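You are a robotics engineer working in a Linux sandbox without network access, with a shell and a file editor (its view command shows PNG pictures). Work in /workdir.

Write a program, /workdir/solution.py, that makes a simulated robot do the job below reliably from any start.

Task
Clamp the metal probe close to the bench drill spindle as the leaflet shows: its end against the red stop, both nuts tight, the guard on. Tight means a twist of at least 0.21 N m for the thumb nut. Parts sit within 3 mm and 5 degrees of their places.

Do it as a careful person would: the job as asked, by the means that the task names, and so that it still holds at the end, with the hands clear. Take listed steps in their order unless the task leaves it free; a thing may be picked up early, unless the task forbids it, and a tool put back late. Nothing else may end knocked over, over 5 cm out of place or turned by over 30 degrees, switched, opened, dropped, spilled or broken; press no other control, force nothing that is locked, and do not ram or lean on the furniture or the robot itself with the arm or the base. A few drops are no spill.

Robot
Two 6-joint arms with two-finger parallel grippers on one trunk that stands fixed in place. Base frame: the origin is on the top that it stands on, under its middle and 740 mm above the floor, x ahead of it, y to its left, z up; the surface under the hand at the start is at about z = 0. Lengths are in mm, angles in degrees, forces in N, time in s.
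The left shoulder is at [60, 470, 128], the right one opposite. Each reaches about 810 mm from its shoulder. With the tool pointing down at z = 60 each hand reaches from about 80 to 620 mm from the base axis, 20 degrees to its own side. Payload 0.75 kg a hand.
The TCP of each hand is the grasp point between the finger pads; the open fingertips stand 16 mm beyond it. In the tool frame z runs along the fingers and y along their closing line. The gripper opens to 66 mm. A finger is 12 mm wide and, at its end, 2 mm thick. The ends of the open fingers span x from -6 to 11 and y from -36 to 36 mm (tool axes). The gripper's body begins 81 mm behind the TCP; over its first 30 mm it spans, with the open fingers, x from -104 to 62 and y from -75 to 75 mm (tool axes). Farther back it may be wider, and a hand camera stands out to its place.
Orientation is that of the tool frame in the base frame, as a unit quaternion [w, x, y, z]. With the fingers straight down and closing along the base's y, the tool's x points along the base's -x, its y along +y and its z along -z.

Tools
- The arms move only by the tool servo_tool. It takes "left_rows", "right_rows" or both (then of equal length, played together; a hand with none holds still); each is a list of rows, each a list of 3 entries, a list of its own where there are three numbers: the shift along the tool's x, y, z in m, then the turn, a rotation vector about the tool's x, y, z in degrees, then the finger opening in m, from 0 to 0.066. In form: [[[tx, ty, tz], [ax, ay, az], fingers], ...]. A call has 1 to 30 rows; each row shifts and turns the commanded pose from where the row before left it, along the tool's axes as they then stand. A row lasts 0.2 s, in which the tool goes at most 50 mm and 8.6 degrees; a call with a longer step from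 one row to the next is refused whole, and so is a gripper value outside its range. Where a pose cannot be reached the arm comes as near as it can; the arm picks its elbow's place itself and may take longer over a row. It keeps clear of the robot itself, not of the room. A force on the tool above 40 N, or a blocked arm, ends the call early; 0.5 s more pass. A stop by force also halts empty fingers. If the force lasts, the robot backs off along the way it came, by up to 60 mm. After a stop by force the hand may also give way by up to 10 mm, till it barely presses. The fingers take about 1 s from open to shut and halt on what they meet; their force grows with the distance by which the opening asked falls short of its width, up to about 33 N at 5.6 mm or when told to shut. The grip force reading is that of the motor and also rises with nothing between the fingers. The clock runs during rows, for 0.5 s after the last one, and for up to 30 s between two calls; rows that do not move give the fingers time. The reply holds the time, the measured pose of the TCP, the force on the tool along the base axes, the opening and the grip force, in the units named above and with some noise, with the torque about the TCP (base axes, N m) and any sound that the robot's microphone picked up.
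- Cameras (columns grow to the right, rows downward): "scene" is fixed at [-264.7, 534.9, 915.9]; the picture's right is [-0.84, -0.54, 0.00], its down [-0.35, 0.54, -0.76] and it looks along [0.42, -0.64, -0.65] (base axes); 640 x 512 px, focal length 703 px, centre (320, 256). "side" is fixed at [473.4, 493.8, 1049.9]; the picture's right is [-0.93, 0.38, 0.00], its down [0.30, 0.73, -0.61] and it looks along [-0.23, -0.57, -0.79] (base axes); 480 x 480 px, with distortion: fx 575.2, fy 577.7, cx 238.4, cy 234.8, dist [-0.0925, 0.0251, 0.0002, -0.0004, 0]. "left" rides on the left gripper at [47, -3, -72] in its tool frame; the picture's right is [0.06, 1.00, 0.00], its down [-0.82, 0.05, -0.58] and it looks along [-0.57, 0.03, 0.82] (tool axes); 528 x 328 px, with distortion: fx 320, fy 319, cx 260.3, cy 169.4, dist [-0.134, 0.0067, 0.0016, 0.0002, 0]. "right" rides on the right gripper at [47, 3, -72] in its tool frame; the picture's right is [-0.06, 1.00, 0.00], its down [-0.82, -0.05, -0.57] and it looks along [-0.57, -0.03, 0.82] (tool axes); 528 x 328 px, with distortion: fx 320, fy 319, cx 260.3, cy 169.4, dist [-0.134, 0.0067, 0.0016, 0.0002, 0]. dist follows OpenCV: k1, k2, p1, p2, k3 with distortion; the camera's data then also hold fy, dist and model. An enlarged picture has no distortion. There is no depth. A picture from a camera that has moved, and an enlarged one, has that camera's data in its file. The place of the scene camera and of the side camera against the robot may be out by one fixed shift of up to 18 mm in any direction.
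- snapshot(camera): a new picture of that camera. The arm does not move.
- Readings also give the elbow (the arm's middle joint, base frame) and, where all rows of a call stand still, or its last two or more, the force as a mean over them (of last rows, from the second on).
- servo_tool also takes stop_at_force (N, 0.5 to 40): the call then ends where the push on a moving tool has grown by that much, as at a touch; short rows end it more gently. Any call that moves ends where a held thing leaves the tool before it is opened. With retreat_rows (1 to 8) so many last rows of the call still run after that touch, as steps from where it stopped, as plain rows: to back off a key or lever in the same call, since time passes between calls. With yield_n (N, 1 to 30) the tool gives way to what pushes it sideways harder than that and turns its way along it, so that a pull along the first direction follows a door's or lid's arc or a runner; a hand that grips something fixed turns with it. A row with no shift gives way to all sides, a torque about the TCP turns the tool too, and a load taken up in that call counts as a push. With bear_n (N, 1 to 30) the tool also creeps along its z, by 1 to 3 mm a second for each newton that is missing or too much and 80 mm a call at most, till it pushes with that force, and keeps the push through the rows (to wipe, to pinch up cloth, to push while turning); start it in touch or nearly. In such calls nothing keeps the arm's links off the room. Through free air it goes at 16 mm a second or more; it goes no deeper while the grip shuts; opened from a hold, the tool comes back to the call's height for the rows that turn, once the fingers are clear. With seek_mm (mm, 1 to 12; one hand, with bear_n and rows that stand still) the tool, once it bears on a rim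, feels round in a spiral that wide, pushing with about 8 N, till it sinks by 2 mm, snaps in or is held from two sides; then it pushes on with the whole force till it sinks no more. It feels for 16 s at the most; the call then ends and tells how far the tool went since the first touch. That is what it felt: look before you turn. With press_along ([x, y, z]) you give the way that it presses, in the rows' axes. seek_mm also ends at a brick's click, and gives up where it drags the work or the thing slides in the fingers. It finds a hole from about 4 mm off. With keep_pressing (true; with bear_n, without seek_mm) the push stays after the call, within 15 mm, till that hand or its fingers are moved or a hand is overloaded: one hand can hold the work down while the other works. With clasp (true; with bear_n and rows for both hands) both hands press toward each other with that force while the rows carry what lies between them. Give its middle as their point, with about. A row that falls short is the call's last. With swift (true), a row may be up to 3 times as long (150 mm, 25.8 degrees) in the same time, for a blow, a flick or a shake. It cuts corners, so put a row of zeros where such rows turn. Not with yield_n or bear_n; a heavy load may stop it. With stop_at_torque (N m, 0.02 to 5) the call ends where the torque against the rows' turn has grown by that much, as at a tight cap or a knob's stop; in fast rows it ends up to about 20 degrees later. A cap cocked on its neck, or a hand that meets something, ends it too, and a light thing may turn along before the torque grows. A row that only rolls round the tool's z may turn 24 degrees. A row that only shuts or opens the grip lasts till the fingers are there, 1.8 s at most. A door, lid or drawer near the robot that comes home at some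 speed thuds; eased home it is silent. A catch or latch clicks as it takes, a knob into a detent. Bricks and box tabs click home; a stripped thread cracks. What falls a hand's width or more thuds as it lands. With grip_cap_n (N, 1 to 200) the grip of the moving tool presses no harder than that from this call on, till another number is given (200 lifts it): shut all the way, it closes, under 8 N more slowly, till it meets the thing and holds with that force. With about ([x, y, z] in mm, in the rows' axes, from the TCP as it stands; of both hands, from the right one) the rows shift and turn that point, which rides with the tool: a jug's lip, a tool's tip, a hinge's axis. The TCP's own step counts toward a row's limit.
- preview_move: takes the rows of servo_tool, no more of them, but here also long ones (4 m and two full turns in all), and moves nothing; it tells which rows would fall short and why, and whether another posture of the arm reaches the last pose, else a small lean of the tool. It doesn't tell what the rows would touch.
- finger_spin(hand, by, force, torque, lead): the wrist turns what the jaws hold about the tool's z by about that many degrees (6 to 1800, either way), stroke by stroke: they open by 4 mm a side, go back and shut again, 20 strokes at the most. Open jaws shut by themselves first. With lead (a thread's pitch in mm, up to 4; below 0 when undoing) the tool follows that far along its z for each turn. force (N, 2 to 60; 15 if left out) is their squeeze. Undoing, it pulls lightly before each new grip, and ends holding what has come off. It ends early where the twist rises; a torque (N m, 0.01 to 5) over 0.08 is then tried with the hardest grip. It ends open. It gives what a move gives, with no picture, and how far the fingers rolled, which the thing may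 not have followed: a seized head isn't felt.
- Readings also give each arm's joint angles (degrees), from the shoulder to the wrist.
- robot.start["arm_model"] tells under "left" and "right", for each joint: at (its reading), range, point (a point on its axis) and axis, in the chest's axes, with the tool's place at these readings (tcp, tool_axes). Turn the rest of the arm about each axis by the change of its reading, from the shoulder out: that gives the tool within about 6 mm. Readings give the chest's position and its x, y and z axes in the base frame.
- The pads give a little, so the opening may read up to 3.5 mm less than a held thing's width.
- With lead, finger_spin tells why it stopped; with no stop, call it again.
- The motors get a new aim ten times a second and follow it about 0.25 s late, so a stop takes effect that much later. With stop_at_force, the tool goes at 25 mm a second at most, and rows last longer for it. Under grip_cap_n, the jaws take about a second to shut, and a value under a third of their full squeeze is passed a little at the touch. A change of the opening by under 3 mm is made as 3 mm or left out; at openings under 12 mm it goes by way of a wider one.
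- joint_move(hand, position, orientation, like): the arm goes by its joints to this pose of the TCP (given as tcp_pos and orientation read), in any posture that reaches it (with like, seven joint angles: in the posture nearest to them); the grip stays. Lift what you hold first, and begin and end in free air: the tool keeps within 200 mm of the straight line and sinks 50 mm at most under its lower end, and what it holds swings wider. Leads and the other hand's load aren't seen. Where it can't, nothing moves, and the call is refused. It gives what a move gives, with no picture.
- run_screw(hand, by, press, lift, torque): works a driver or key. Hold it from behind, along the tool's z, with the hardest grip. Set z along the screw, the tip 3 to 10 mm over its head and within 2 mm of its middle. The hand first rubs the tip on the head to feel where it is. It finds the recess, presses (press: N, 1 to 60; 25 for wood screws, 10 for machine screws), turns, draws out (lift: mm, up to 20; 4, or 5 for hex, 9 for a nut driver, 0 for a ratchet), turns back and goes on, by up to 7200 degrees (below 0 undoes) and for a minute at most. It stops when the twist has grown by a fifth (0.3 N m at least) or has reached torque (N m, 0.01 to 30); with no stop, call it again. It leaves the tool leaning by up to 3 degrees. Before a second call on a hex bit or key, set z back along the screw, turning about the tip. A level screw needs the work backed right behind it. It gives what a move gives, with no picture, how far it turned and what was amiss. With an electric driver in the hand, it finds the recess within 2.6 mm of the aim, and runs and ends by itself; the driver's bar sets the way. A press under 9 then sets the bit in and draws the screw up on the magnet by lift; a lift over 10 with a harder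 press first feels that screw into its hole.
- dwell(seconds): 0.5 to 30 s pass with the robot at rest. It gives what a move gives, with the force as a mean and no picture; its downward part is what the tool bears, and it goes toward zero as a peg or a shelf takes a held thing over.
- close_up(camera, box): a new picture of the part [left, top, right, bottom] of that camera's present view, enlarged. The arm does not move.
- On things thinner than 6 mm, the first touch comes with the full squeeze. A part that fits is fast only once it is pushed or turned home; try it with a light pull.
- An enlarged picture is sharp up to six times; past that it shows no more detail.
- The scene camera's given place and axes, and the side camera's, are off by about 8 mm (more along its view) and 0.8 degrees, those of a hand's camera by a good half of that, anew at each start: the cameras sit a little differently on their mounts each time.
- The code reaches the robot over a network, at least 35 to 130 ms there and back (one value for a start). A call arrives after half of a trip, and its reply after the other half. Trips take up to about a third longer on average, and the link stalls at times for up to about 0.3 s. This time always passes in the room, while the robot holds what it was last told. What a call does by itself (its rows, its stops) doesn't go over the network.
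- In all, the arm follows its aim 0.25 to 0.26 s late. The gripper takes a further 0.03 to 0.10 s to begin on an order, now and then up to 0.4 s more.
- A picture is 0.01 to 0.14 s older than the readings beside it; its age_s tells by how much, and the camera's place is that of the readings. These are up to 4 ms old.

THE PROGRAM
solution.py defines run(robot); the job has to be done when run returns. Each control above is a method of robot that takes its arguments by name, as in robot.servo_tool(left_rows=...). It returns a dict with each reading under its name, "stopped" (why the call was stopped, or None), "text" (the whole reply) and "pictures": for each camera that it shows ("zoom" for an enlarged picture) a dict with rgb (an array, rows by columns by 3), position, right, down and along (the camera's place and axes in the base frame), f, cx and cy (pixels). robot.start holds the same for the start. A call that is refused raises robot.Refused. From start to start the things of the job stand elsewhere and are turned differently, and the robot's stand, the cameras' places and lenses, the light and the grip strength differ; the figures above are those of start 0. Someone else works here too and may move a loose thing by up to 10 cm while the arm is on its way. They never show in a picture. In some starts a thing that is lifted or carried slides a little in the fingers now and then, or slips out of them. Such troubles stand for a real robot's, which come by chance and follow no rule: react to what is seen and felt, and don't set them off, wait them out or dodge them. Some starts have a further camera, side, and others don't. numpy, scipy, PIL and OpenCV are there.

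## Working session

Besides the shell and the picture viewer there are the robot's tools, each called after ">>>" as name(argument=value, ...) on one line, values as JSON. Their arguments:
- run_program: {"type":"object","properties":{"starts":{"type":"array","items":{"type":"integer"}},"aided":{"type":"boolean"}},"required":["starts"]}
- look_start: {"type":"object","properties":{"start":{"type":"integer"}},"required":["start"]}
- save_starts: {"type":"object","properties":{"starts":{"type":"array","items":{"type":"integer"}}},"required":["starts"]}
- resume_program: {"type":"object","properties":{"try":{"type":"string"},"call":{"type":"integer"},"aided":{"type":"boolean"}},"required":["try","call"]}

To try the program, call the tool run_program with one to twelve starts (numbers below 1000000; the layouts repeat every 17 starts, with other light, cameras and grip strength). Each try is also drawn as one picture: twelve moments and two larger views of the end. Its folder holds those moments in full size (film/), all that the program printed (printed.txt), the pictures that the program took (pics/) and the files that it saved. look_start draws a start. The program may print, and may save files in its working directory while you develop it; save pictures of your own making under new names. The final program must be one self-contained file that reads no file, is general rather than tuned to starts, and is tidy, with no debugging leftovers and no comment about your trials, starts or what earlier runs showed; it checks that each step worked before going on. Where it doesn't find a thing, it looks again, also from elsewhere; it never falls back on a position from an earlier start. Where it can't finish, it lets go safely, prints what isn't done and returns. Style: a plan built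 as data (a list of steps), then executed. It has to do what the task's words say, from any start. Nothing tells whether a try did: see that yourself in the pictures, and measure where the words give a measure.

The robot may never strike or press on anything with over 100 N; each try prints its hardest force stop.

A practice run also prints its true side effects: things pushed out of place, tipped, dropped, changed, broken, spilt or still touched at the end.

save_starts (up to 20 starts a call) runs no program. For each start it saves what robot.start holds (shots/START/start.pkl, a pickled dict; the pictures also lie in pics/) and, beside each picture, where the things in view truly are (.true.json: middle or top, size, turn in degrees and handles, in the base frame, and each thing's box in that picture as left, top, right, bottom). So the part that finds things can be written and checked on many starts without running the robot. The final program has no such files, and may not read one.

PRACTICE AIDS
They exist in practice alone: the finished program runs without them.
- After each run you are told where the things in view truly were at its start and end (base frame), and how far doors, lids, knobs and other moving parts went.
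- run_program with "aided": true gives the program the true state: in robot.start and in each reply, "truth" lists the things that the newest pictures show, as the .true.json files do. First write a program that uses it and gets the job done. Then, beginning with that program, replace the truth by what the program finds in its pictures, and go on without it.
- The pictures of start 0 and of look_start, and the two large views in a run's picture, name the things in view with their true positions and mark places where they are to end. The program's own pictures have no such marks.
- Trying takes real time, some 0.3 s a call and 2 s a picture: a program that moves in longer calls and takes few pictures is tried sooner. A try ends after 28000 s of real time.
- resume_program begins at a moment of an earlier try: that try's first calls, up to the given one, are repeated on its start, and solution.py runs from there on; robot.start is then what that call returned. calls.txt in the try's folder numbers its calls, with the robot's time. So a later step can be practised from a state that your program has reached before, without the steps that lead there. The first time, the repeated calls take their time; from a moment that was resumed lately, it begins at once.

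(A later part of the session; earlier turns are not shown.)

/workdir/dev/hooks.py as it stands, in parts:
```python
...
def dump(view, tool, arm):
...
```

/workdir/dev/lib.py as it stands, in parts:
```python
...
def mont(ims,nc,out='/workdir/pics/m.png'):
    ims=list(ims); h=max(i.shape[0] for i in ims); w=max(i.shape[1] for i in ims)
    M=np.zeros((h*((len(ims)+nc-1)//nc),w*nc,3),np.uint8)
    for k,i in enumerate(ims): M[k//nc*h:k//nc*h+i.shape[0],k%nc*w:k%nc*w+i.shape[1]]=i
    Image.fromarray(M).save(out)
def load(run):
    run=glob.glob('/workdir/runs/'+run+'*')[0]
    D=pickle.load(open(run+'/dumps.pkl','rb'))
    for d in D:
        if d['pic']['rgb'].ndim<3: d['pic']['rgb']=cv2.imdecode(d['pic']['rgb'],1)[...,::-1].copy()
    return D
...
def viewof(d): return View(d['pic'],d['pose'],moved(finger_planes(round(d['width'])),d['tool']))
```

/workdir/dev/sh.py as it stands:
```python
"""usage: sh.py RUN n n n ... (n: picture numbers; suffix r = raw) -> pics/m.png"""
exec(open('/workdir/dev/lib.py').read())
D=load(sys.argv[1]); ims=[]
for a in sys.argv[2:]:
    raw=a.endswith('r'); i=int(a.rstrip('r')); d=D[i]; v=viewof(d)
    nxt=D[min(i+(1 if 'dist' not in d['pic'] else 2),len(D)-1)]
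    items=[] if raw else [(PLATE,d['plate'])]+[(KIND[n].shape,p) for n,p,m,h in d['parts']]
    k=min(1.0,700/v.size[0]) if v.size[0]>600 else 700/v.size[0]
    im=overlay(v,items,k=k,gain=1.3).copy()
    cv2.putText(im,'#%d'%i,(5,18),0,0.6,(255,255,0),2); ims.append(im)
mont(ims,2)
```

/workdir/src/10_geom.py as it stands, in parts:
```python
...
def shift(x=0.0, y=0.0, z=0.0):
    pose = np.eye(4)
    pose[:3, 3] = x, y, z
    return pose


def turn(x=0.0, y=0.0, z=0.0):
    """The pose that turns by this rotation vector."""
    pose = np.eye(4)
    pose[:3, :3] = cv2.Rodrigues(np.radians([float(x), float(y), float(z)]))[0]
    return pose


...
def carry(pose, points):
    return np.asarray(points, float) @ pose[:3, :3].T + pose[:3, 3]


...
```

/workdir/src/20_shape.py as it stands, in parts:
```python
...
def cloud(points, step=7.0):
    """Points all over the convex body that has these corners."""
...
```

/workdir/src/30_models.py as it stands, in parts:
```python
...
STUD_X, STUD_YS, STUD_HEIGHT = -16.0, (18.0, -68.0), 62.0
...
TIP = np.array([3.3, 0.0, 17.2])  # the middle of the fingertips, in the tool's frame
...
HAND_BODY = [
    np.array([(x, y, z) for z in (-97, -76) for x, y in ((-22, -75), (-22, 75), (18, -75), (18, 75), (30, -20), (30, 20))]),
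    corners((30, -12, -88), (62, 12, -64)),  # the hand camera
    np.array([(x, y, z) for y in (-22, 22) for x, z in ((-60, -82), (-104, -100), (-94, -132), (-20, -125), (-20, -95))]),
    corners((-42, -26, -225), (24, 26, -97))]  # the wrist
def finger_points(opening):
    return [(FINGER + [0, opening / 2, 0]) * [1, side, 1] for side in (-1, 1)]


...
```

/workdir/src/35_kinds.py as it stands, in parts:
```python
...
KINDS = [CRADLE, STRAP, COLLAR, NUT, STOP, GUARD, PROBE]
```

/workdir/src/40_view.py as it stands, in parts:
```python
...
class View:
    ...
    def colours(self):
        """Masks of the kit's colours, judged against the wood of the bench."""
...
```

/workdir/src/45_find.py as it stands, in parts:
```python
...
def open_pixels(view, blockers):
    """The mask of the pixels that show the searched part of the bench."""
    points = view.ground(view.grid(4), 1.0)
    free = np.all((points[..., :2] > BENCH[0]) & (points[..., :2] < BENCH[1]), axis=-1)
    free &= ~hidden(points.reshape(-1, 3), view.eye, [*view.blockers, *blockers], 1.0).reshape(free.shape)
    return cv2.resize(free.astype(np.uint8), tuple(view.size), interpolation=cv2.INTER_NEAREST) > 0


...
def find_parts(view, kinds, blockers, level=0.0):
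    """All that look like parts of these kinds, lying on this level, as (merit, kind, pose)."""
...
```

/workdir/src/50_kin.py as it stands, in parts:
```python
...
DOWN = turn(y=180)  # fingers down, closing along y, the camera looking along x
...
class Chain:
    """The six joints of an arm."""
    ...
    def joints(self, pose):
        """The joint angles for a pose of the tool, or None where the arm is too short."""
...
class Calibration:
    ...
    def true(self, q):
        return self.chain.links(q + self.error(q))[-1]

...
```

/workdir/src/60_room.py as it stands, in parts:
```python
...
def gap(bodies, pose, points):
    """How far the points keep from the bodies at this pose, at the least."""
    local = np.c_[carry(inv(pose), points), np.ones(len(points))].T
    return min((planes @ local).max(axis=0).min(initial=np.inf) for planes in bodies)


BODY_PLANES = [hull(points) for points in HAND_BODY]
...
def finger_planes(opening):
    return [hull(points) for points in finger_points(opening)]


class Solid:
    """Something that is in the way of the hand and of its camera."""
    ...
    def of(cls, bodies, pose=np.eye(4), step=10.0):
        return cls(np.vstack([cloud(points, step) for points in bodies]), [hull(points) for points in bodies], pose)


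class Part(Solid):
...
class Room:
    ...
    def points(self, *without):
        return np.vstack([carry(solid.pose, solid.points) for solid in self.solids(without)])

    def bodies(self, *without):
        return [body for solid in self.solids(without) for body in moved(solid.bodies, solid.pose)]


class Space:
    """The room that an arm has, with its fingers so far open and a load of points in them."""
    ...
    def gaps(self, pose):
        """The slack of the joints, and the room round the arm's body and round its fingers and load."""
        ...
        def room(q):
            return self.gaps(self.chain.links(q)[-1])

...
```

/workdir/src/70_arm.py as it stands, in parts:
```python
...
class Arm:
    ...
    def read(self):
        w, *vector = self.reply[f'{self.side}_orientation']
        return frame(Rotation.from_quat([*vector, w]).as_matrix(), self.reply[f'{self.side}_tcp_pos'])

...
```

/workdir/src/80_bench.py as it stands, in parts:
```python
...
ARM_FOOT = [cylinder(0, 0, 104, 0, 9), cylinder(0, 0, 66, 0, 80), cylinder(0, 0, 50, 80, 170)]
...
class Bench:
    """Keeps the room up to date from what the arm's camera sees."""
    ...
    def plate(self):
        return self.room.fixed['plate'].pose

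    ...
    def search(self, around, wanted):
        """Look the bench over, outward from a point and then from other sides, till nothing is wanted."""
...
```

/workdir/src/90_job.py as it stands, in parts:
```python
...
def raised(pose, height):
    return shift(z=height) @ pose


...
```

```bash
cd /workdir && cat > /tmp/a.py <<'E'
exec(open('/workdir/dev/lib.py').read())
import re
o=pickle.load(open('/workdir/runs/012_start1/prev.pkl','rb'))
S=pickle.load(open('runs/011_start1/states.pkl','rb')); st=S[4]['start']
ch=Chain(st['arm_model']['right'],np.array(st['chest position']))
print([ (k,v) for k,v in o[0][2].items()], [r for p,g,r in o if 'short' in r['text']][0])
H=[120,80,60,40,30,20,10,0]
X=[];Y=[]
clouds=[cloud(b,6) for b in HAND_BODY]+[cloud(np.vstack([f]),5) for f in finger_points(34)]
for p,g,r in o:
    m=re.search(r'row ([\d, ]+)\(',r['text']); bad=[int(x) for x in re.findall(r'\d+',m.group(1))] if m else []
    if bad and min(bad)<=6: continue
    for k,h in enumerate(H):
        row=6+k; X.append(raised(p,h)); Y.append(row in bad)
        if row in bad: break
Y=np.array(Y); print(len(Y),Y.sum())
pickle.dump((X,Y),open('/tmp/xy.pkl','wb'))
foot=Solid.of(ARM_FOOT,shift(*ch.shoulder[:2])); pts=carry(foot.pose,foot.points)
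G=np.array([[gap([pl],x,pts) for pl in BODY_PLANES+finger_planes(34)] for x in X])
Q=np.array([ch.joints(x) for x in X])
print('fails')
for g,q,x in zip(G[Y],Q[Y],np.array(X)[Y]): print(g.round(),q.round(),(x[:3,3]-[60,-470,0]).round())
print('ok mins',G[~Y].min(axis=0))
for lim in (10,20,30,40,50,60): print(lim,'ok below',(G[~Y].min(axis=1)<lim).sum(),'fail above',(G[Y].min(axis=1)>lim).sum())
E
python3 /tmp/a.py
```

```text
[('stopped', None), ('text', 'every row is in reach'), ('every row is in reach', '')] {'stopped': None, 'text': "right hand would fall short: row 9, 10, 11, 12, 13 (row 9: the arm would meet the robot's body; short by 14.0 mm and 0.0 degrees; no clear posture reaches the last pose from here; it does with the tool turned by [-14.0, 26.0, -4.0] degrees about the base axes)", 'right hand would fall short': "row 9, 10, 11, 12, 13 (row 9: the arm would meet the robot's body; short by 14.0 mm and 0.0 degrees; no clear posture reaches the last pose from here; it does with the tool turned by [-14.0, 26.0, -4.0] degrees about the base axes)"}
1750 94
fails
[33. 80. 74. 77. 52. 70.] [ 42. -29. 151.  -9.  60. 109.] [133.  83.  62.]
[40. 32. 76. 44. 61. 33.] [ 66. -27. 156.   4.  47. -46.] [ 57. 151.  32.]
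[42. 74. 15. 19. 81. 55.] [ 54. -38. 165. -58.  44. -80.] [197.  70.  75.]
[20. 64. 61. 57. 59. 43.] [  49.  -19.  147.   23.   79. -147.] [ 14. 135.  81.]
[33. 68.  9. 18. 73. 43.] [104. -36. 166. -51.  44. -81.] [ 67. 180.  57.]
[40. 66. 45. 47. 50. 33.] [  12.  -12.  144.   16.   85. -161.] [93. 77. 80.]
[55. 30. 91. 47. 69. 71.] [ 18. -33. 164. -16.  28.  31.] [185.  32.  32.]
[24. 71. 65. 65. 63. 44.] [ 30. -25. 152. -23.  66. -51.] [148.   3.  59.]
[16. 66. 69. 65. 61. 44.] [  -4.  -32.  150.   16.   71. -123.] [134.  43.  82.]
[53. 53. 88. 61. 61. 42.] [ 53. -14. 141. -15.  80. -24.] [122.  79.  78.]
[21. 72. 32. 37. 67. 35.] [ 109.  -35.  159.  -20.   50. -104.] [  2. 162.  50.]
[22. 83. 63. 69. 95. 50.] [ 67. -18. 156. -44.  63. -47.] [165.  75.  56.]
[34. 59. 72. 53. 35. 73.] [ 71. -27. 154.  -5.  51.  64.] [ 68. 151.  42.]
[33.  7. 61. 17. 48. 44.] [ 28. -44. 169.  14.  32. -28.] [128.  98.  32.]
[49. 25. 88. 48. 35. 36.] [ 84. -33. 155.   1.  59.  28.] [ 13. 136.  52.]
[ 6. 41. 49. 30. 64. 15.] [ 14. -41. 153.  -3.  70. -54.] [117.  19.  82.]
[33. 69. 66. 74. 49. 91.] [ 54. -11. 153.  32.  52.  47.] [ 23. 174.  19.]
[24. 71. 77. 73. 70. 50.] [ -25.  -19.  148.   28.   77. -141.] [145.  35.  81.]
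[11. 28. 37. 29. 79. 25.] [  24.  -33.  166.   52.   60. -123.] [ 40. 167.  60.]
[26. 58. 68. 64. 80. 43.] [  32.  -18.  153.   35.   69. -139.] [ 42. 153.  61.]
[10. 31. 47. 33. 22. 68.] [106. -39. 162. -36.  58. 102.] [ 62. 146.  62.]
[47. 99.  3. 43. 45. 42.] [  45.  -29.  155.    0.   54. -155.] [104. 106.  42.]
[35. 72. 73. 59. 45. 84.] [ 51. -24. 152.  -4.  50.  65.] [119. 128.  42.]
[25. 81. 41. 59. 95. 46.] [ 59. -14. 159. -53.  54. -45.] [185.  61.  36.]
[30. 25. 52. 12. 41. 72.] [ 84. -22. 170. -78.  35. 128.] [129. 152.  20.]
[29. 76. 69. 72. 64. 44.] [  48.  -21.  151.   20.   63. -131.] [ 52. 146.  52.]
[26. 73. 68. 69. 47. 69.] [ 65. -30. 153.  15.  61.  71.] [ 21. 151.  61.]
[33.  7. 69. 25. 45. 34.] [ 51. -37. 166.  12.  37. -35.] [ 73. 131.  22.]
[41. 14. 75. 31. 55. 50.] [ 34. -36. 167.  15.  31. -35.] [121. 113.  22.]
[34. 86. 76. 72. 60. 88.] [ 20. -26. 152.  16.  54.  82.] [140.  98.  51.]
[62. 86.  1. 42. 50. 55.] [  0. -26. 159.   3.  41. 158.] [164.   9.  22.]
[30. 70. 18. 29. 60. 36.] [  56.  -35.  150.    4.   71. -146.] [ 61. 114.  82.]
[20. 53. 69. 65. 43. 84.] [ 96. -12. 153. -39.  72. 146.] [107. 121.  60.]
[ 8. 57. 61. 57. 59. 34.] [  33.  -36.  153.   19.   71. -116.] [ 65. 117.  82.]
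[ 65. 103.  13.  36.  72.  85.] [ 46. -28. 161.  34.  28. 118.] [107. 185.  39.]
[34. 79. 77. 73. 72. 50.] [ 81. -13. 148. -27.  71. -35.] [106. 117.  57.]
[13. 53. 43. 43. 28. 63.] [ 51. -24. 148. -22.  87. 149.] [113.  21. 101.]
[27. 75. 74. 76. 48. 65.] [ 30. -25. 149. -12.  63. 127.] [151.  43.  63.]
[ 4. 58. 53. 48. 54. 27.] [ 59. -35. 153. -17.  73. -52.] [106.  64.  80.]
[ 73. 118.   8.  46.  77.  80.] [ 14. -26. 160.  18.  29. 141.] [189.  77.  30.]
[ 70.  48. 116.  78.  36.  55.] [ -0.  -3. 137.  13.  87.  14.] [133.  45.  76.]
[25. 65. 44. 43. 53. 37.] [  41.  -18.  146.   18.   81. -153.] [ 42. 119.  81.]
[39. 85. 81. 77. 78. 50.] [ 80. -11. 148. -28.  67. -36.] [109. 123.  48.]
[38. 73. 82. 68. 50. 63.] [-44.  -9. 143.  24.  81.  27.] [146. -30.  76.]
[43. 72. 57. 60. 53. 42.] [ -23.   -6.  142.   19.   78. -157.] [148.   9.  61.]
[ 9. 62. 62. 58. 60. 37.] [ 27. -37. 152. -10.  68. -72.] [130.  29.  81.]
[41. 84. 44. 53. 52. 92.] [-16. -23. 159.  43.  39.  84.] [206.  30.  38.]
[28. 26. 65. 32. 31. 53.] [ 32. -42. 158. -11.  55.  53.] [138.  49.  63.]
[ 5. 56. 58. 54. 58. 32.] [  45.  -36.  153.   20.   72. -118.] [ 34. 127.  82.]
[39. 10. 88. 45. 22. 18.] [ 35. -26. 158.  -0.  51.  -4.] [108.  75.  22.]
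[28. 70. 48. 46. 46. 61.] [ 77. -21. 146. -17.  78. 149.] [ 83. 104.  82.]
[26. 71. 78. 72. 47. 73.] [102. -17. 149. -31.  78. 144.] [ 75. 130.  80.]
[25. 51. 65. 60. 39. 88.] [ 82. -21. 156. -40.  66. 133.] [132. 101.  61.]
[32. 71. 53. 57. 51. 70.] [115. -19. 142. -17.  85. 152.] [  1. 137. 101.]
[36. 17. 82. 45. 28. 39.] [ 30. -36. 159.  -3.  52.  26.] [126.  63.  42.]
[51. 78. 24. 43. 44. 56.] [ 46. -28. 147.  -6.  75. 160.] [103.  79.  82.]
[15. 67.  6. 18. 56. 21.] [  68.  -48.  157.  -13.   63. -123.] [ 85. 106.  81.]
[31. 78. 74. 73. 79. 57.] [133. -18. 149. -31.  76. -39.] [ -9. 156.  77.]
[ 69. 105.  14.  36.  86.  76.] [  19.  -30.  161.  -37.   27. -117.] [220.  18.  48.]
[51. 22. 85. 41. 58. 63.] [ 59. -32. 165. -15.  30.  36.] [112. 135.  22.]
[34.  5. 84. 40. 35. 39.] [ 85. -42. 158.  -0.  63.  11.] [ 11. 119.  62.]
[40. 73. 20. 37. 48. 44.] [  79.  -31.  152.    3.   63. -145.] [ 15. 140.  62.]
[42. 76. 13. 23. 52. 82.] [  6. -39. 163.  50.  44.  89.] [162. 125.  76.]
[33. 81. 76. 72. 50. 81.] [102. -25. 153. -21.  57. 109.] [ 27. 167.  52.]
[30. 82. 72. 68. 83. 54.] [ 69. -20. 151. -29.  66. -48.] [131.  94.  58.]
[31. 84. 84. 80. 85. 50.] [   7.  -19.  153.    5.   46. -105.] [170.  33.  22.]
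[ 31.  80.  46.  52.  59. 105.] [  4.  -8. 156.  53.  54.  39.] [141. 139.  26.]
[27. 74. 65. 76. 66. 47.] [  16.  -31.  152.    1.   59. -106.] [147.  46.  62.]
[19. 62. 62. 64. 63. 43.] [115. -22. 151. -28.  76. -40.] [ 38. 135.  77.]
[ 7. 56. 53. 45. 24. 55.] [ 20. -29. 151.  20.  77.  40.] [73. 97. 79.]
[ 43.  76.  58.  59.  70. 111.] [ 32.  -5. 152.  47.  62.  35.] [ 55. 188.  35.]
[48. 78. 37. 46. 48. 36.] [  63.  -19.  144.   10.   81. -162.] [ 22. 121.  82.]
[31. 44. 71. 45. 35. 64.] [-11. -32. 149.   7.  70.  39.] [136.  -4.  81.]
[33. 12. 78. 35. 27. 46.] [ 80. -39. 152.   2.  71.  25.] [ 13. 116.  82.]
[21. 17. 62. 31. 55. 21.] [ 80. -44. 150.  -1.  75. -39.] [ 25. 115. 102.]
[ 8. 56. 59. 55. 70. 31.] [  22.  -24.  151.   31.   85. -143.] [ 38. 127. 100.]
[34. 81. 78. 74. 73. 51.] [ 65. -22. 150. -22.  65. -50.] [122. 101.  60.]
[23. 71. 61. 57. 48. 75.] [ -4. -30. 155.  24.  59.  73.] [147.  61.  60.]
[56. 86. 23. 27. 94. 64.] [ 90. -32. 163. -64.  40. -76.] [115. 198.  75.]
[ 27.  53.  80.  65. 105.  48.] [  16.   -9.  157.   52.   60. -143.] [ 92. 169.  39.]
[28. 61. 59. 55. 49. 37.] [  60.  -17.  147.   19.   72. -148.] [  9. 141.  62.]
[ 4. 67. 57. 53. 32. 71.] [ 47. -40. 151.  20.  75.  67.] [ 30. 128. 100.]
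[21. 69. 73. 69. 62. 46.] [  -4.  -21.  149.   27.   77. -140.] [119.  81.  81.]
[33. 85. 36. 42. 45. 63.] [  9. -28. 155.   5.  49. 131.] [160.  38.  42.]
[34. 84. 24. 32. 61. 39.] [   7.  -36.  155.   -6.   56. -131.] [153.   0.  62.]
[ 9. 58. 39. 35. 60. 24.] [  31.  -35.  151.   11.   74. -135.] [78. 92. 82.]
[35. 14. 85. 47. 30. 24.] [ 70. -33. 160.   0.  51. -10.] [ 45. 127.  32.]
[19.  9. 57. 20. 54. 29.] [ 44. -51. 163.  19.  54. -56.] [ 59. 131.  62.]
[ 40.  70.  56.  61.  56. 100.] [  5.  -4. 152.  43.  60.  33.] [130. 131.  26.]
[25. 72. 76. 72. 81. 43.] [ 59. -23. 154.  16.  49. -98.] [ 52. 162.  33.]
[44. 33. 82. 48. 64. 34.] [ 89. -29. 147.  -7.  73. -29.] [ 26. 133.  81.]
[ 29.  53.  80.  59. 110.  50.] [ -11.   -8.  158.   59.   53. -141.] [178. 106.  30.]
[19. 36. 62. 42. 59. 30.] [ 44. -37. 156.  13.  56. -70.] [ 80. 128.  63.]
[32. 80. 73. 73. 51. 68.] [ 33. -21. 150.  24.  66.  46.] [ 78. 136.  59.]
ok mins [ 7.62  5.14  0.79 14.34 16.36 15.45]
10 ok below 19 fail above 75
20 ok below 90 fail above 56
30 ok below 199 fail above 28
40 ok below 425 fail above 4
50 ok below 664 fail above 0
60 ok below 894 fail above 0
```

```bash
cd /workdir && python3 dev/sh.py 011 18 19 13 17 22 25
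```

```text
(no output)
```

View /workdir/pics/m.png

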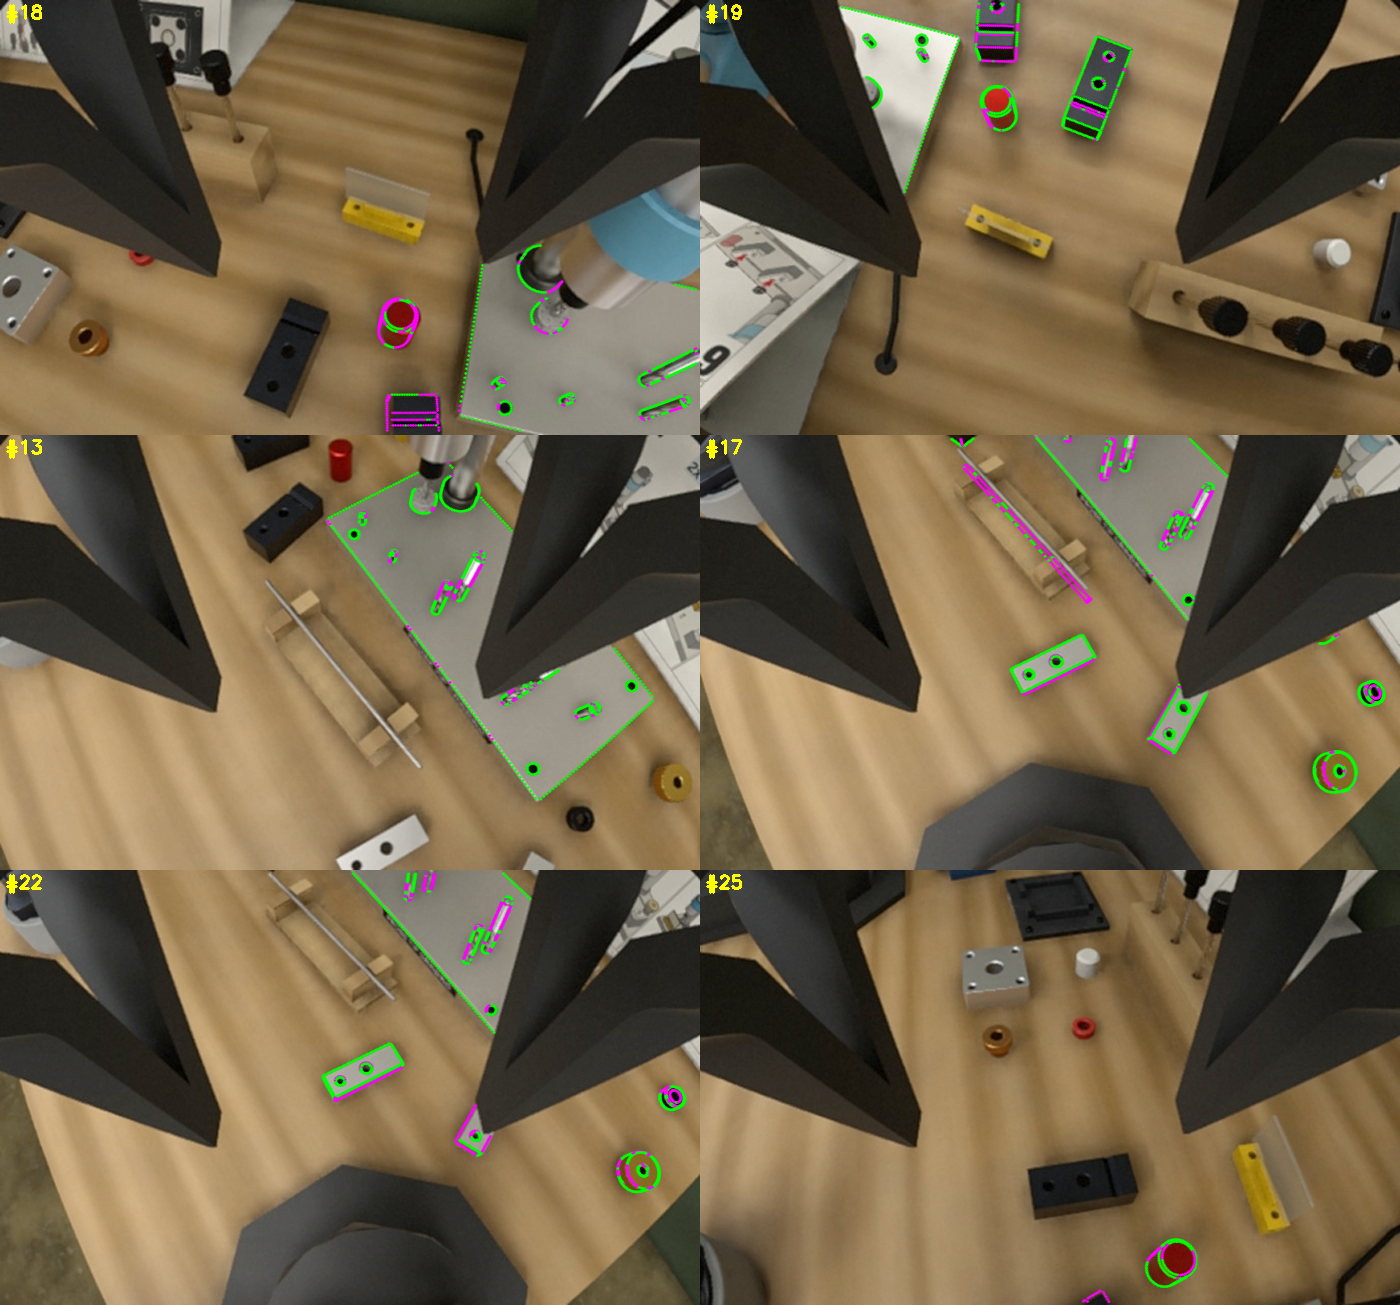

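```bash
cd /workdir && python3 dev/sh.py 011 72 74 76 84 86 87
```

```text
(no output)
```

View /workdir/pics/m.png

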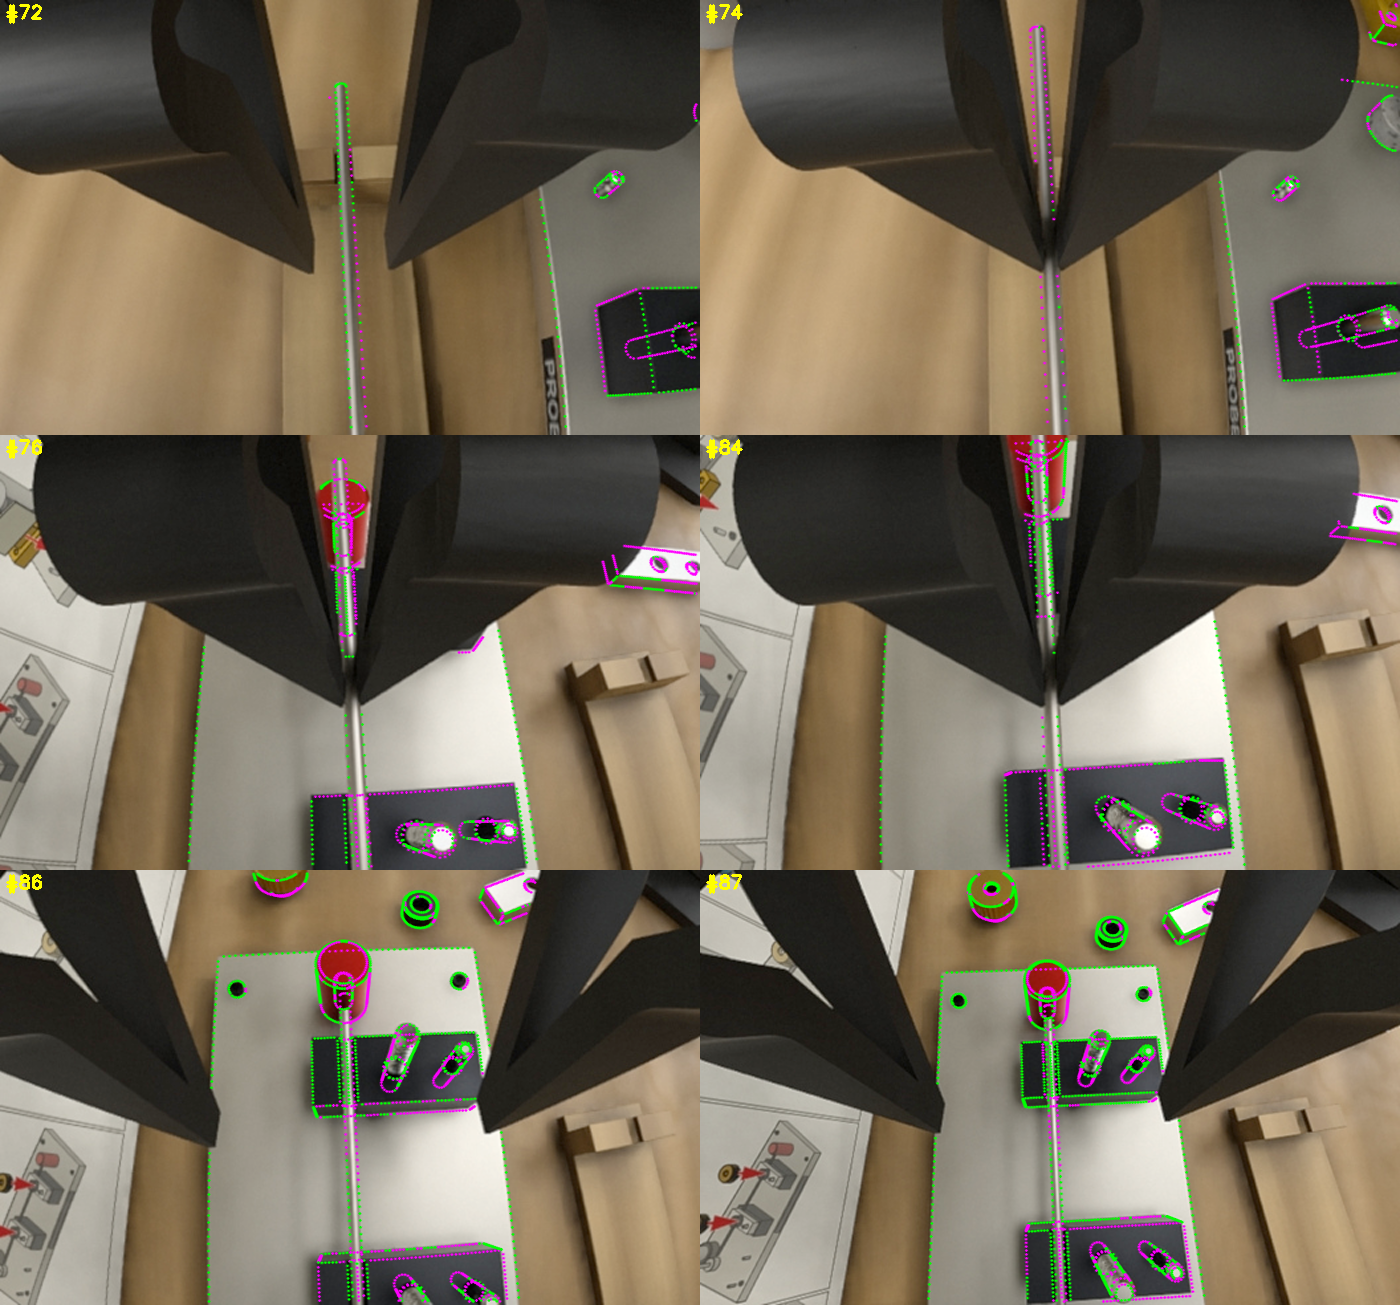

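```bash
cd /workdir && cat >> dev/lib.py <<'E'
class FakeRobot:
    def __init__(s,start): s.start=start
def bench_of(run,key):
    s=pickle.load(open(glob.glob('/workdir/runs/'+run+'*')[0]+'/states.pkl','rb'))[key]
    b=Bench(FakeRobot(s['start'])); arm,room=b.arm,b.room
    for k,v in s['arm'].items(): setattr(arm,k,v)
    arm.reply=s['reply']; arm.calibration.values,arm.calibration.sights,room.floor=s['values'],s['sights'],s['floor']
    room.fixed={k:Solid(*v) for k,v in s['fixed'].items()}
    for k,pose,merit,mounted,held in s['parts']:
        p=Part(KINDS[k],pose,merit); p.mounted=mounted; room.parts.append(p)
    return b
def log(*a): print(*a)
def dump(*a): pass
E
cat > /tmp/a.py <<'E'
exec(open('/workdir/dev/lib.py').read())
b=bench_of('011',4)
for lx in (432,400):
  b.room.fixed['leaflet'].pose[0,3]=lx
  sp=Space(b.arm.chain,b.room.points(),0.0,38)
  for y in STUD_YS:
    print('leaflet',lx,'stud',y); print('     ',' '.join('%3d'%p for p in range(0,360,10)))
    for lean in (-35,-25,-15,0,15,20,25,30,35,45):
        row=[]
        for psi in range(0,360,10):
            g=np.min([sp.gaps(b.plate@shift(STUD_X,y,z)@turn(z=psi)@turn(y=-lean)@turn(y=0)@DOWN@shift(*-TIP)) if False else sp.gaps(b.plate@shift(STUD_X,y,z)@turn(z=psi)@turn(y=lean)@DOWN@shift(*-TIP)) for z in (54,72)],axis=0)
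            row.append('  j' if g[0]<4 else '  f' if g[2]<1 else '%3d'%min(g[1],99))
        print('%4d '%lean,' '.join(row))
E
python3 /tmp/a.py
```

```text
leaflet 432 stud 18.0
        0  10  20  30  40  50  60  70  80  90 100 110 120 130 140 150 160 170 180 190 200 210 220 230 240 250 260 270 280 290 300 310 320 330 340 350
 -35   17  25  21  19  18  21  26  28  26  25  22  18  16  19  11   4  -1  -9 -10   f   f   f   j   j   f   f   f   f   f   f   f   f   f   f  -1   7
 -25    7  16  17   9   6   3   5   7   7   6   4   6  10  13   6   0  -6  -9 -10   f   f   f   j   j   f -27 -27   f   f   f   f   f   f   f  -9  -2
 -15   -5   3  11   6  -3  -7 -10 -12 -11  -9  -8   0   9   4   0  -4  -9 -10 -10   f   f   f   j   j -13 -12 -11 -10  -8   f   f   f   f   f -10  -8
   0  -10   f   f  -7 -12 -14 -20 -20 -19 -21 -13  -5  -1   f   f   f -10 -10  -9   f   0   7   j   j  -4  -5  -6  -5  -1   5   3  -3  -8   f -10 -10
  15  -10   f   f   f   f   f   f -25 -25 -23   f   f   f   f   f   f -10  -8   1  11  19  18  13   j  11  12  13  12  10  12  15  10   3  -2  -8 -10
  20  -10   f   f   f   f   f   f -25 -25   f   f   f   f   f   f   f -10  -2   6  16  25  18  15   j  17  18  19  18  16  14  18  14   7   0  -6  -9
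  25  -10   f   f   f   f   f   f   f   f   f   f   f   f   f   f   f  -5   3  12  22  26  21  19   j  23  25  25  23  20  18  19  19  10   2  -4  -9
  30  -10   f   f   f   f   f   f   f   f   f   f   f   f   f   f   f   0   8  18  26  26  23  23   j  29  30  31  29  25  24  23  24  13   5  -2  -9
  35  -10   f   f   f   f   f   f   f   f   f   f   f   f   f   f   f   3  14  22  32  28  26  28  31  35  36  36  35  32  29  27  27  19   7   0  -8
  45  -10   f   f   f   f   f   f   f   f   f   f   f   f   f   f   3  13  23  33  34  31  34   j   j   j  30  28  28  28  30  34  23  13   7   2  -3
leaflet 432 stud -68.0
        0  10  20  30  40  50  60  70  80  90 100 110 120 130 140 150 160 170 180 190 200 210 220 230 240 250 260 270 280 290 300 310 320 330 340 350
 -35   53  53  55  66  67  67  68  64  60  64  62  60  60  60  54  49  51  52  53  49  33   j   j   j   0 -13 -17 -12  -1  16  22  20  34  48  54  53
 -25   61  54  54  65  59  56  60  67  70  70  64  56  57  64  59  53  57  61  61  51  38   j   j  31  25  19  17  21  27  33  35  28  34  48  57  61
 -15   61  54  49  57  54  46  42  48  51  51  46  42  53  59  54  48  57  61  61  52  44   j   j  45  37  40  44  44  38  40  53  45  40  48  57  61
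   0   61  54  45  48  39  30  22  21  23  23  21  25  48  52  45  48  57  61  61  54  51   j   j  59  65  73  73  73  70  60  62  64  59  51  57  61
  15   41  39  36  32  34  17  10   3   2   2   6  23  41  32  35  48  57  61  61  55  60  72   j  66  73  73  73  71  69  63  61  50  44  38  42  40
  20   33  31  34  29  28  15   7  -1  -5  -5   1  23  34  28  34  48  57  61  61  56  60  72   j  67  73  73  73  71  63  62  54  45  38  36  31  31
  25   27  26  29  29  22  11   0  -6 -12 -12   0  23  26  21  34  48  57  61  61  57  64  72   j  70  73  73  74  66  61  57  49  40  33  30  26  27
  30   17  16  19  24  18   5  -3 -10 -16 -16  -2  21  20  19  34  48  57  61  61  57  68  72   j  73  73  74  73  66  61  54  45  35  27  19  16  16
  35   10  11  14  18  15   2  -8 -18 -22 -18  -5  13  15  18  34  48  57  61  61  62  71  73  73  73  74  71  71  65  55  52  40  28  18  15  11  11
  45   -2   0   3   8  12  -9 -29 -39 -40 -40 -18   8   9  16  34  39  53  54  53  53  53   j   j  53  54  58  56  58  53  42  30  17  10   4   0  -2
leaflet 400 stud 18.0
        0  10  20  30  40  50  60  70  80  90 100 110 120 130 140 150 160 170 180 190 200 210 220 230 240 250 260 270 280 290 300 310 320 330 340 350
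 -35   17  25  21  19  18  21  26  28  26  25  22  18  16  19  11   4  -1  -9 -10   f   f   f   j   j   f   f   f   f   f   f   f   f   f   f  -1   7
 -25    7  16  17   9   6   3   5   7   7   6   4   6  10  13   6   0  -6  -9 -10   f   f   f   j   j   f -27 -27   f   f   f   f   f   f   f  -9  -2
 -15   -5   3  11   6  -3  -7 -10 -12 -11  -9  -8   0   9   4   0  -4  -9 -10 -10   f   f   f   j   j -13 -12 -11 -10  -8   f   f   f   f   f -10  -8
   0  -10   f   f  -7 -12 -14 -20 -20 -19 -21 -13  -5  -1   f   f   f -10 -10  -9   f   0   7   j   j  -4  -5  -6  -5  -1   5   3  -3  -8   f -10 -10
  15  -10   f   f   f   f   f   f -25 -25 -23   f   f   f   f   f   f -10  -8   1  11  19  18  13   j  11  12  13  12  10  12  15  10   3  -2  -8 -10
  20  -10   f   f   f   f   f   f -25 -25   f   f   f   f   f   f   f -10  -2   6  16  25  18  15   j  17  18  19  18  16  14  18  14   7   0  -6  -9
  25  -10   f   f   f   f   f   f   f   f   f   f   f   f   f   f   f  -5   3  12  22  26  21  19   j  23  25  25  23  20  18  19  19  10   2  -4  -9
  30  -10   f   f   f   f   f   f   f   f   f   f   f   f   f   f   f   0   8  18  26  26  23  23   j  29  30  31  29  25  24  23  21  11   4  -2  -9
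  35  -10   f   f   f   f   f   f   f   f   f   f   f   f   f   f   f   3  14  22  32  28  26  28  31  35  36  36  35  32  29  27  14   4  -1  -5  -8
  45  -15   f   f   f   f   f   f   f   f   f   f   f   f   f   f   3  13  23  33  34  31  34   j   j   j  30  28  28  28  26  17   4  -6 -10 -16 -15
leaflet 400 stud -68.0
        0  10  20  30  40  50  60  70  80  90 100 110 120 130 140 150 160 170 180 190 200 210 220 230 240 250 260 270 280 290 300 310 320 330 340 350
 -35   53  53  55  66  67  67  68  64  54  48  41  38  39  39  33  30  30  28  28  29  30   j   j   j   0 -13 -17 -12  -1  16  22  20  34  48  54  53
 -25   61  54  54  65  59  56  60  64  60  52  47  42  45  44  41  43  42  45  46  42  38   j   j  31  25  19  17  21  27  33  35  28  34  48  57  61
 -15   61  54  49  57  54  46  42  48  51  51  46  42  48  50  50  48  50  53  53  50  44   j   j  45  37  40  44  44  38  40  53  45  40  48  57  61
   0   49  45  43  46  39  30  22  21  23  23  21  25  48  52  45  48  57  61  61  54  51   j   j  59  59  58  62  58  55  50  50  50  47  44  45  49
  15   20  18  25  29  31  17  10   3   2   2   6  23  41  32  35  48  57  61  61  55  60  70   j  66  62  61  61  54  45  45  41  31  29  24  19  18
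  20   12  10  16  17  28  15   7  -1  -5  -5   1  23  34  28  34  48  57  61  61  56  60  72   j  66  65  65  60  50  43  39  36  28  20  16  12  12
  25    2   3   7  11  19  11   0  -6 -12 -12   0  23  26  21  34  48  57  61  61  57  64  72   j  70  68  65  56  47  43  38  30  23  14   6   3   4
  30   -3   0   0   6  14   5  -3 -10 -16 -16  -2  21  20  19  34  48  57  61  61  57  68  72   j  73  68  66  55  47  38  37  26  16   5   2  -2  -3
  35  -12  -9  -2   0   8   2  -8 -18 -22 -18  -5  13  15  18  34  48  57  61  61  62  71  73  73  73  72  63  53  44  37  32  23   9   1  -4  -8 -11
  45  -13 -14 -16  -7  -2  -9 -29 -39 -40 -40 -18   8   9  16  34  39  53  54  53  53  53   j   j  53  54  58  49  39  33  24  13   0  -6 -12 -18 -13
```

```bash
cd /workdir && cat > /tmp/a.py <<'E'
exec(open('/workdir/dev/lib.py').read())
from scipy.optimize import differential_evolution
X,Y=pickle.load(open('/tmp/xy.pkl','rb')); X=np.array(X)
C=[cloud(b,9) for b in HAND_BODY]+[np.vstack([cloud(f,7) for f in finger_points(34)])]
print([len(c) for c in C])
P=[np.einsum('nij,kj->nki',X[:,:3,:3],c)+X[:,None,:3,3]-[60,-470,0] for c in C]
# min radius per height band for each body
bands=np.arange(0,260,10)
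R=np.full((len(X),len(C),len(bands)),999.)
for b,p in enumerate(P):
    r=np.linalg.norm(p[...,:2],axis=2); zi=np.clip((p[...,2]//10).astype(int),0,len(bands)-1)
    for k in range(len(bands)): R[:,b,k]=np.where(zi==k,r,999).min(axis=1)
for b in range(len(C)): print(b,'min ok radius per band',R[~Y,b].min(axis=0).round())
lim=R[~Y].min(axis=(0,1))
for add in (0,5,10,15,20):
    d=(R.min(axis=1)-lim).min(axis=1); print(add,'fails missed',(d[Y]>add).sum(),'ok lost',(d[~Y]<add).sum())
lim=R[~Y].min(axis=0)
for add in (0,5,10,15,20):
    d=np.where(R<900,R-np.minimum(lim,140),999).min(axis=(1,2)); print(add,'fails missed',(d[Y]>add).sum(),'ok lost',(d[~Y]<add).sum())
E
python3 /tmp/a.py; for s in 0 1 2 3 4 5 6 7 8 9 10 11 12 13 14 15 16; do python3 - <<E
import json,glob,numpy as np
T={}
for f in glob.glob('/workdir/shots/$s/pics/*.true.json'):
    d=json.load(open(f)); d=d if isinstance(d,list) else d['things']
    for t in d: T[(t['name'],tuple(t['centre']))]=t
print($s,[(t['name'][:9],round(np.hypot(t['centre'][0]-60,t['centre'][1]+470)),round(np.degrees(np.arctan2(t['centre'][1]+470,t['centre'][0]-60))),round(t['yaw']+90)) for t in T.values() if np.hypot(t['centre'][0]-60,t['centre'][1]+470)<230])
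E
done
```

```text
[278, 44, 214, 438, 452]
0 min ok radius per band [999. 999. 999. 999. 999. 130. 110. 102.  96.  95.  90.  85.  74.  64.  66.  61.  59.  51.  51.  53.  55.  51.  51.  53.  55. 999.]
1 min ok radius per band [999. 999. 146. 118. 117. 107. 107.  74.  71.  67.  67.  67.  68.  65.  54.  55.  54.  55.  54.  65.  54.  55.  54.  66.  99. 999.]
2 min ok radius per band [999. 217. 200. 192. 147. 138. 136. 128.  82.  73.  71.  49.  49.  49.  49.  51.  49.  51.  49.  51.  51.  54.  49.  51.  51.  54.]
3 min ok radius per band [999. 999. 999. 999. 999. 187. 183. 139. 116. 115. 109.  96.  94.  91.  84.  77.  73.  71.  63.  60.  57.  53.  48.  43.  43.  42.]
4 min ok radius per band [121. 121. 120. 118. 117. 116. 110. 108.  99.  95.  91.  83.  80.  76.  70.  70.  70.  71.  70.  70.  70.  71. 999. 999. 999. 999.]
0 fails missed 73 ok lost 0
5 fails missed 64 ok lost 59
10 fails missed 48 ok lost 86
15 fails missed 36 ok lost 125
20 fails missed 23 ok lost 170
0 fails missed 48 ok lost 0
5 fails missed 30 ok lost 97
10 fails missed 18 ok lost 146
15 fails missed 10 ok lost 221
20 fails missed 0 ok lost 296
0 [('strap cla', 146, 55, -27), ('clamp col', 194, 30, 164), ('strap cla', 171, 16, -11), ('clamp col', 175, -4, 199)]
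1 [('strap cla', 182, 58, -5), ('strap cla', 171, 25, 24), ('thumb nut', 228, -8, 156)]
2 [('strap cla', 153, 64, 25), ('strap cla', 193, 28, -23), ('clamp col', 145, 4, 159)]
3 [('strap cla', 154, 43, 27), ('clamp col', 217, 57, 142), ('strap cla', 226, -6, 18)]
4 [('strap cla', 184, 27, -15), ('clamp col', 195, 43, 180), ('strap cla', 144, 67, 31)]
5 [('strap cla', 130, 49, 7), ('clamp col', 209, 22, 150), ('strap cla', 135, 11, -24), ('clamp col', 203, -6, 159)]
6 [('strap cla', 154, 77, 29), ('strap cla', 134, 43, 0), ('clamp col', 197, 35, 150)]
7 [('strap cla', 180, 41, -29), ('strap cla', 128, 73, -12), ('clamp col', 138, 1, 209)]
8 [('strap cla', 168, 32, -11), ('clamp col', 175, 15, 180), ('clamp col', 225, 12, 144)]
9 [('strap cla', 204, 52, -23), ('clamp col', 176, 15, 201), ('strap cla', 158, -8, -20)]
10 [('strap cla', 153, 57, 31), ('strap cla', 144, 8, 38)]
11 [('strap cla', 176, 37, 8), ('strap cla', 131, 11, -4)]
12 [('strap cla', 185, 26, 2), ('strap cla', 181, -9, -17), ('clamp col', 219, 9, 162), ('short met', 227, 61, -32)]
13 [('strap cla', 159, 32, 3), ('strap cla', 167, -10, -14)]
14 [('strap cla', 139, 71, -3), ('clamp col', 210, 36, 164), ('strap cla', 165, 25, 2), ('clamp col', 150, -2, 167)]
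15 [('strap cla', 150, 70, 2), ('clamp col', 173, 42, 150), ('strap cla', 163, 20, 41), ('clamp col', 229, 5, 212)]
16 [('strap cla', 142, 30, -10), ('clamp col', 202, 19, 181), ('strap cla', 143, -3, 5)]
```

```bash
cd /workdir && cat > /tmp/a.py <<'E'
exec(open('/workdir/dev/lib.py').read())
D=load('011'); b=bench_of('011',0)
ims=[]
for i in (18,19,25,13):
    v=viewof(D[i]); bl=b.room.bodies(*b.room.parts,b.room.fixed.get('rest'))
    free=open_pixels(v,bl)
    im=v.rgb.copy()*0.5
    for name,c in (('black',(0,0,255)),('grey',(255,255,255)),('red',(255,0,0)),('yellow',(255,255,0))):
        im[v.colours[name]&free]=c
    im[~free]*=0.4
    ims.append(im.astype(np.uint8)[::-1,::-1])
    print(i,[(round(m,2),k.name,p[:3,3].round()) for m,k,p in find_parts(v,KINDS,bl)])
mont(ims,2)
E
python3 /tmp/a.py
```

```text
18 [(np.float64(1.36), 'cradle', array([271.,  38.,  -1.])), (np.float64(1.18), 'end stop', array([310., -25.,  -0.])), (np.float64(1.03), 'guard', array([393.,   8.,  -0.])), (np.float64(0.35), 'thumb nut', array([227., 178.,  14.]))]
19 [(np.float64(1.34), 'end stop', array([309., -25.,  -0.])), (np.float64(0.43), 'collar', array([272., -40.,   9.]))]
25 [(np.float64(1.5), 'cradle', array([271.,  38.,  -1.])), (np.float64(1.11), 'end stop', array([309., -25.,  -0.])), (np.float64(1.0), 'guard', array([393.,   8.,  -0.])), (np.float64(0.41), 'thumb nut', array([245., 166.,  14.]))]
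13 [(np.float64(1.29), 'cradle', array([236., -52.,  -1.])), (np.float64(1.24), 'end stop', array([310., -23.,  -1.])), (np.float64(1.07), 'thumb nut', array([ 366., -405.,   -1.])), (np.float64(1.03), 'collar', array([ 289., -380.,   -1.])), (np.float64(0.91), 'probe', array([ 205., -192.,    1.]))]
```

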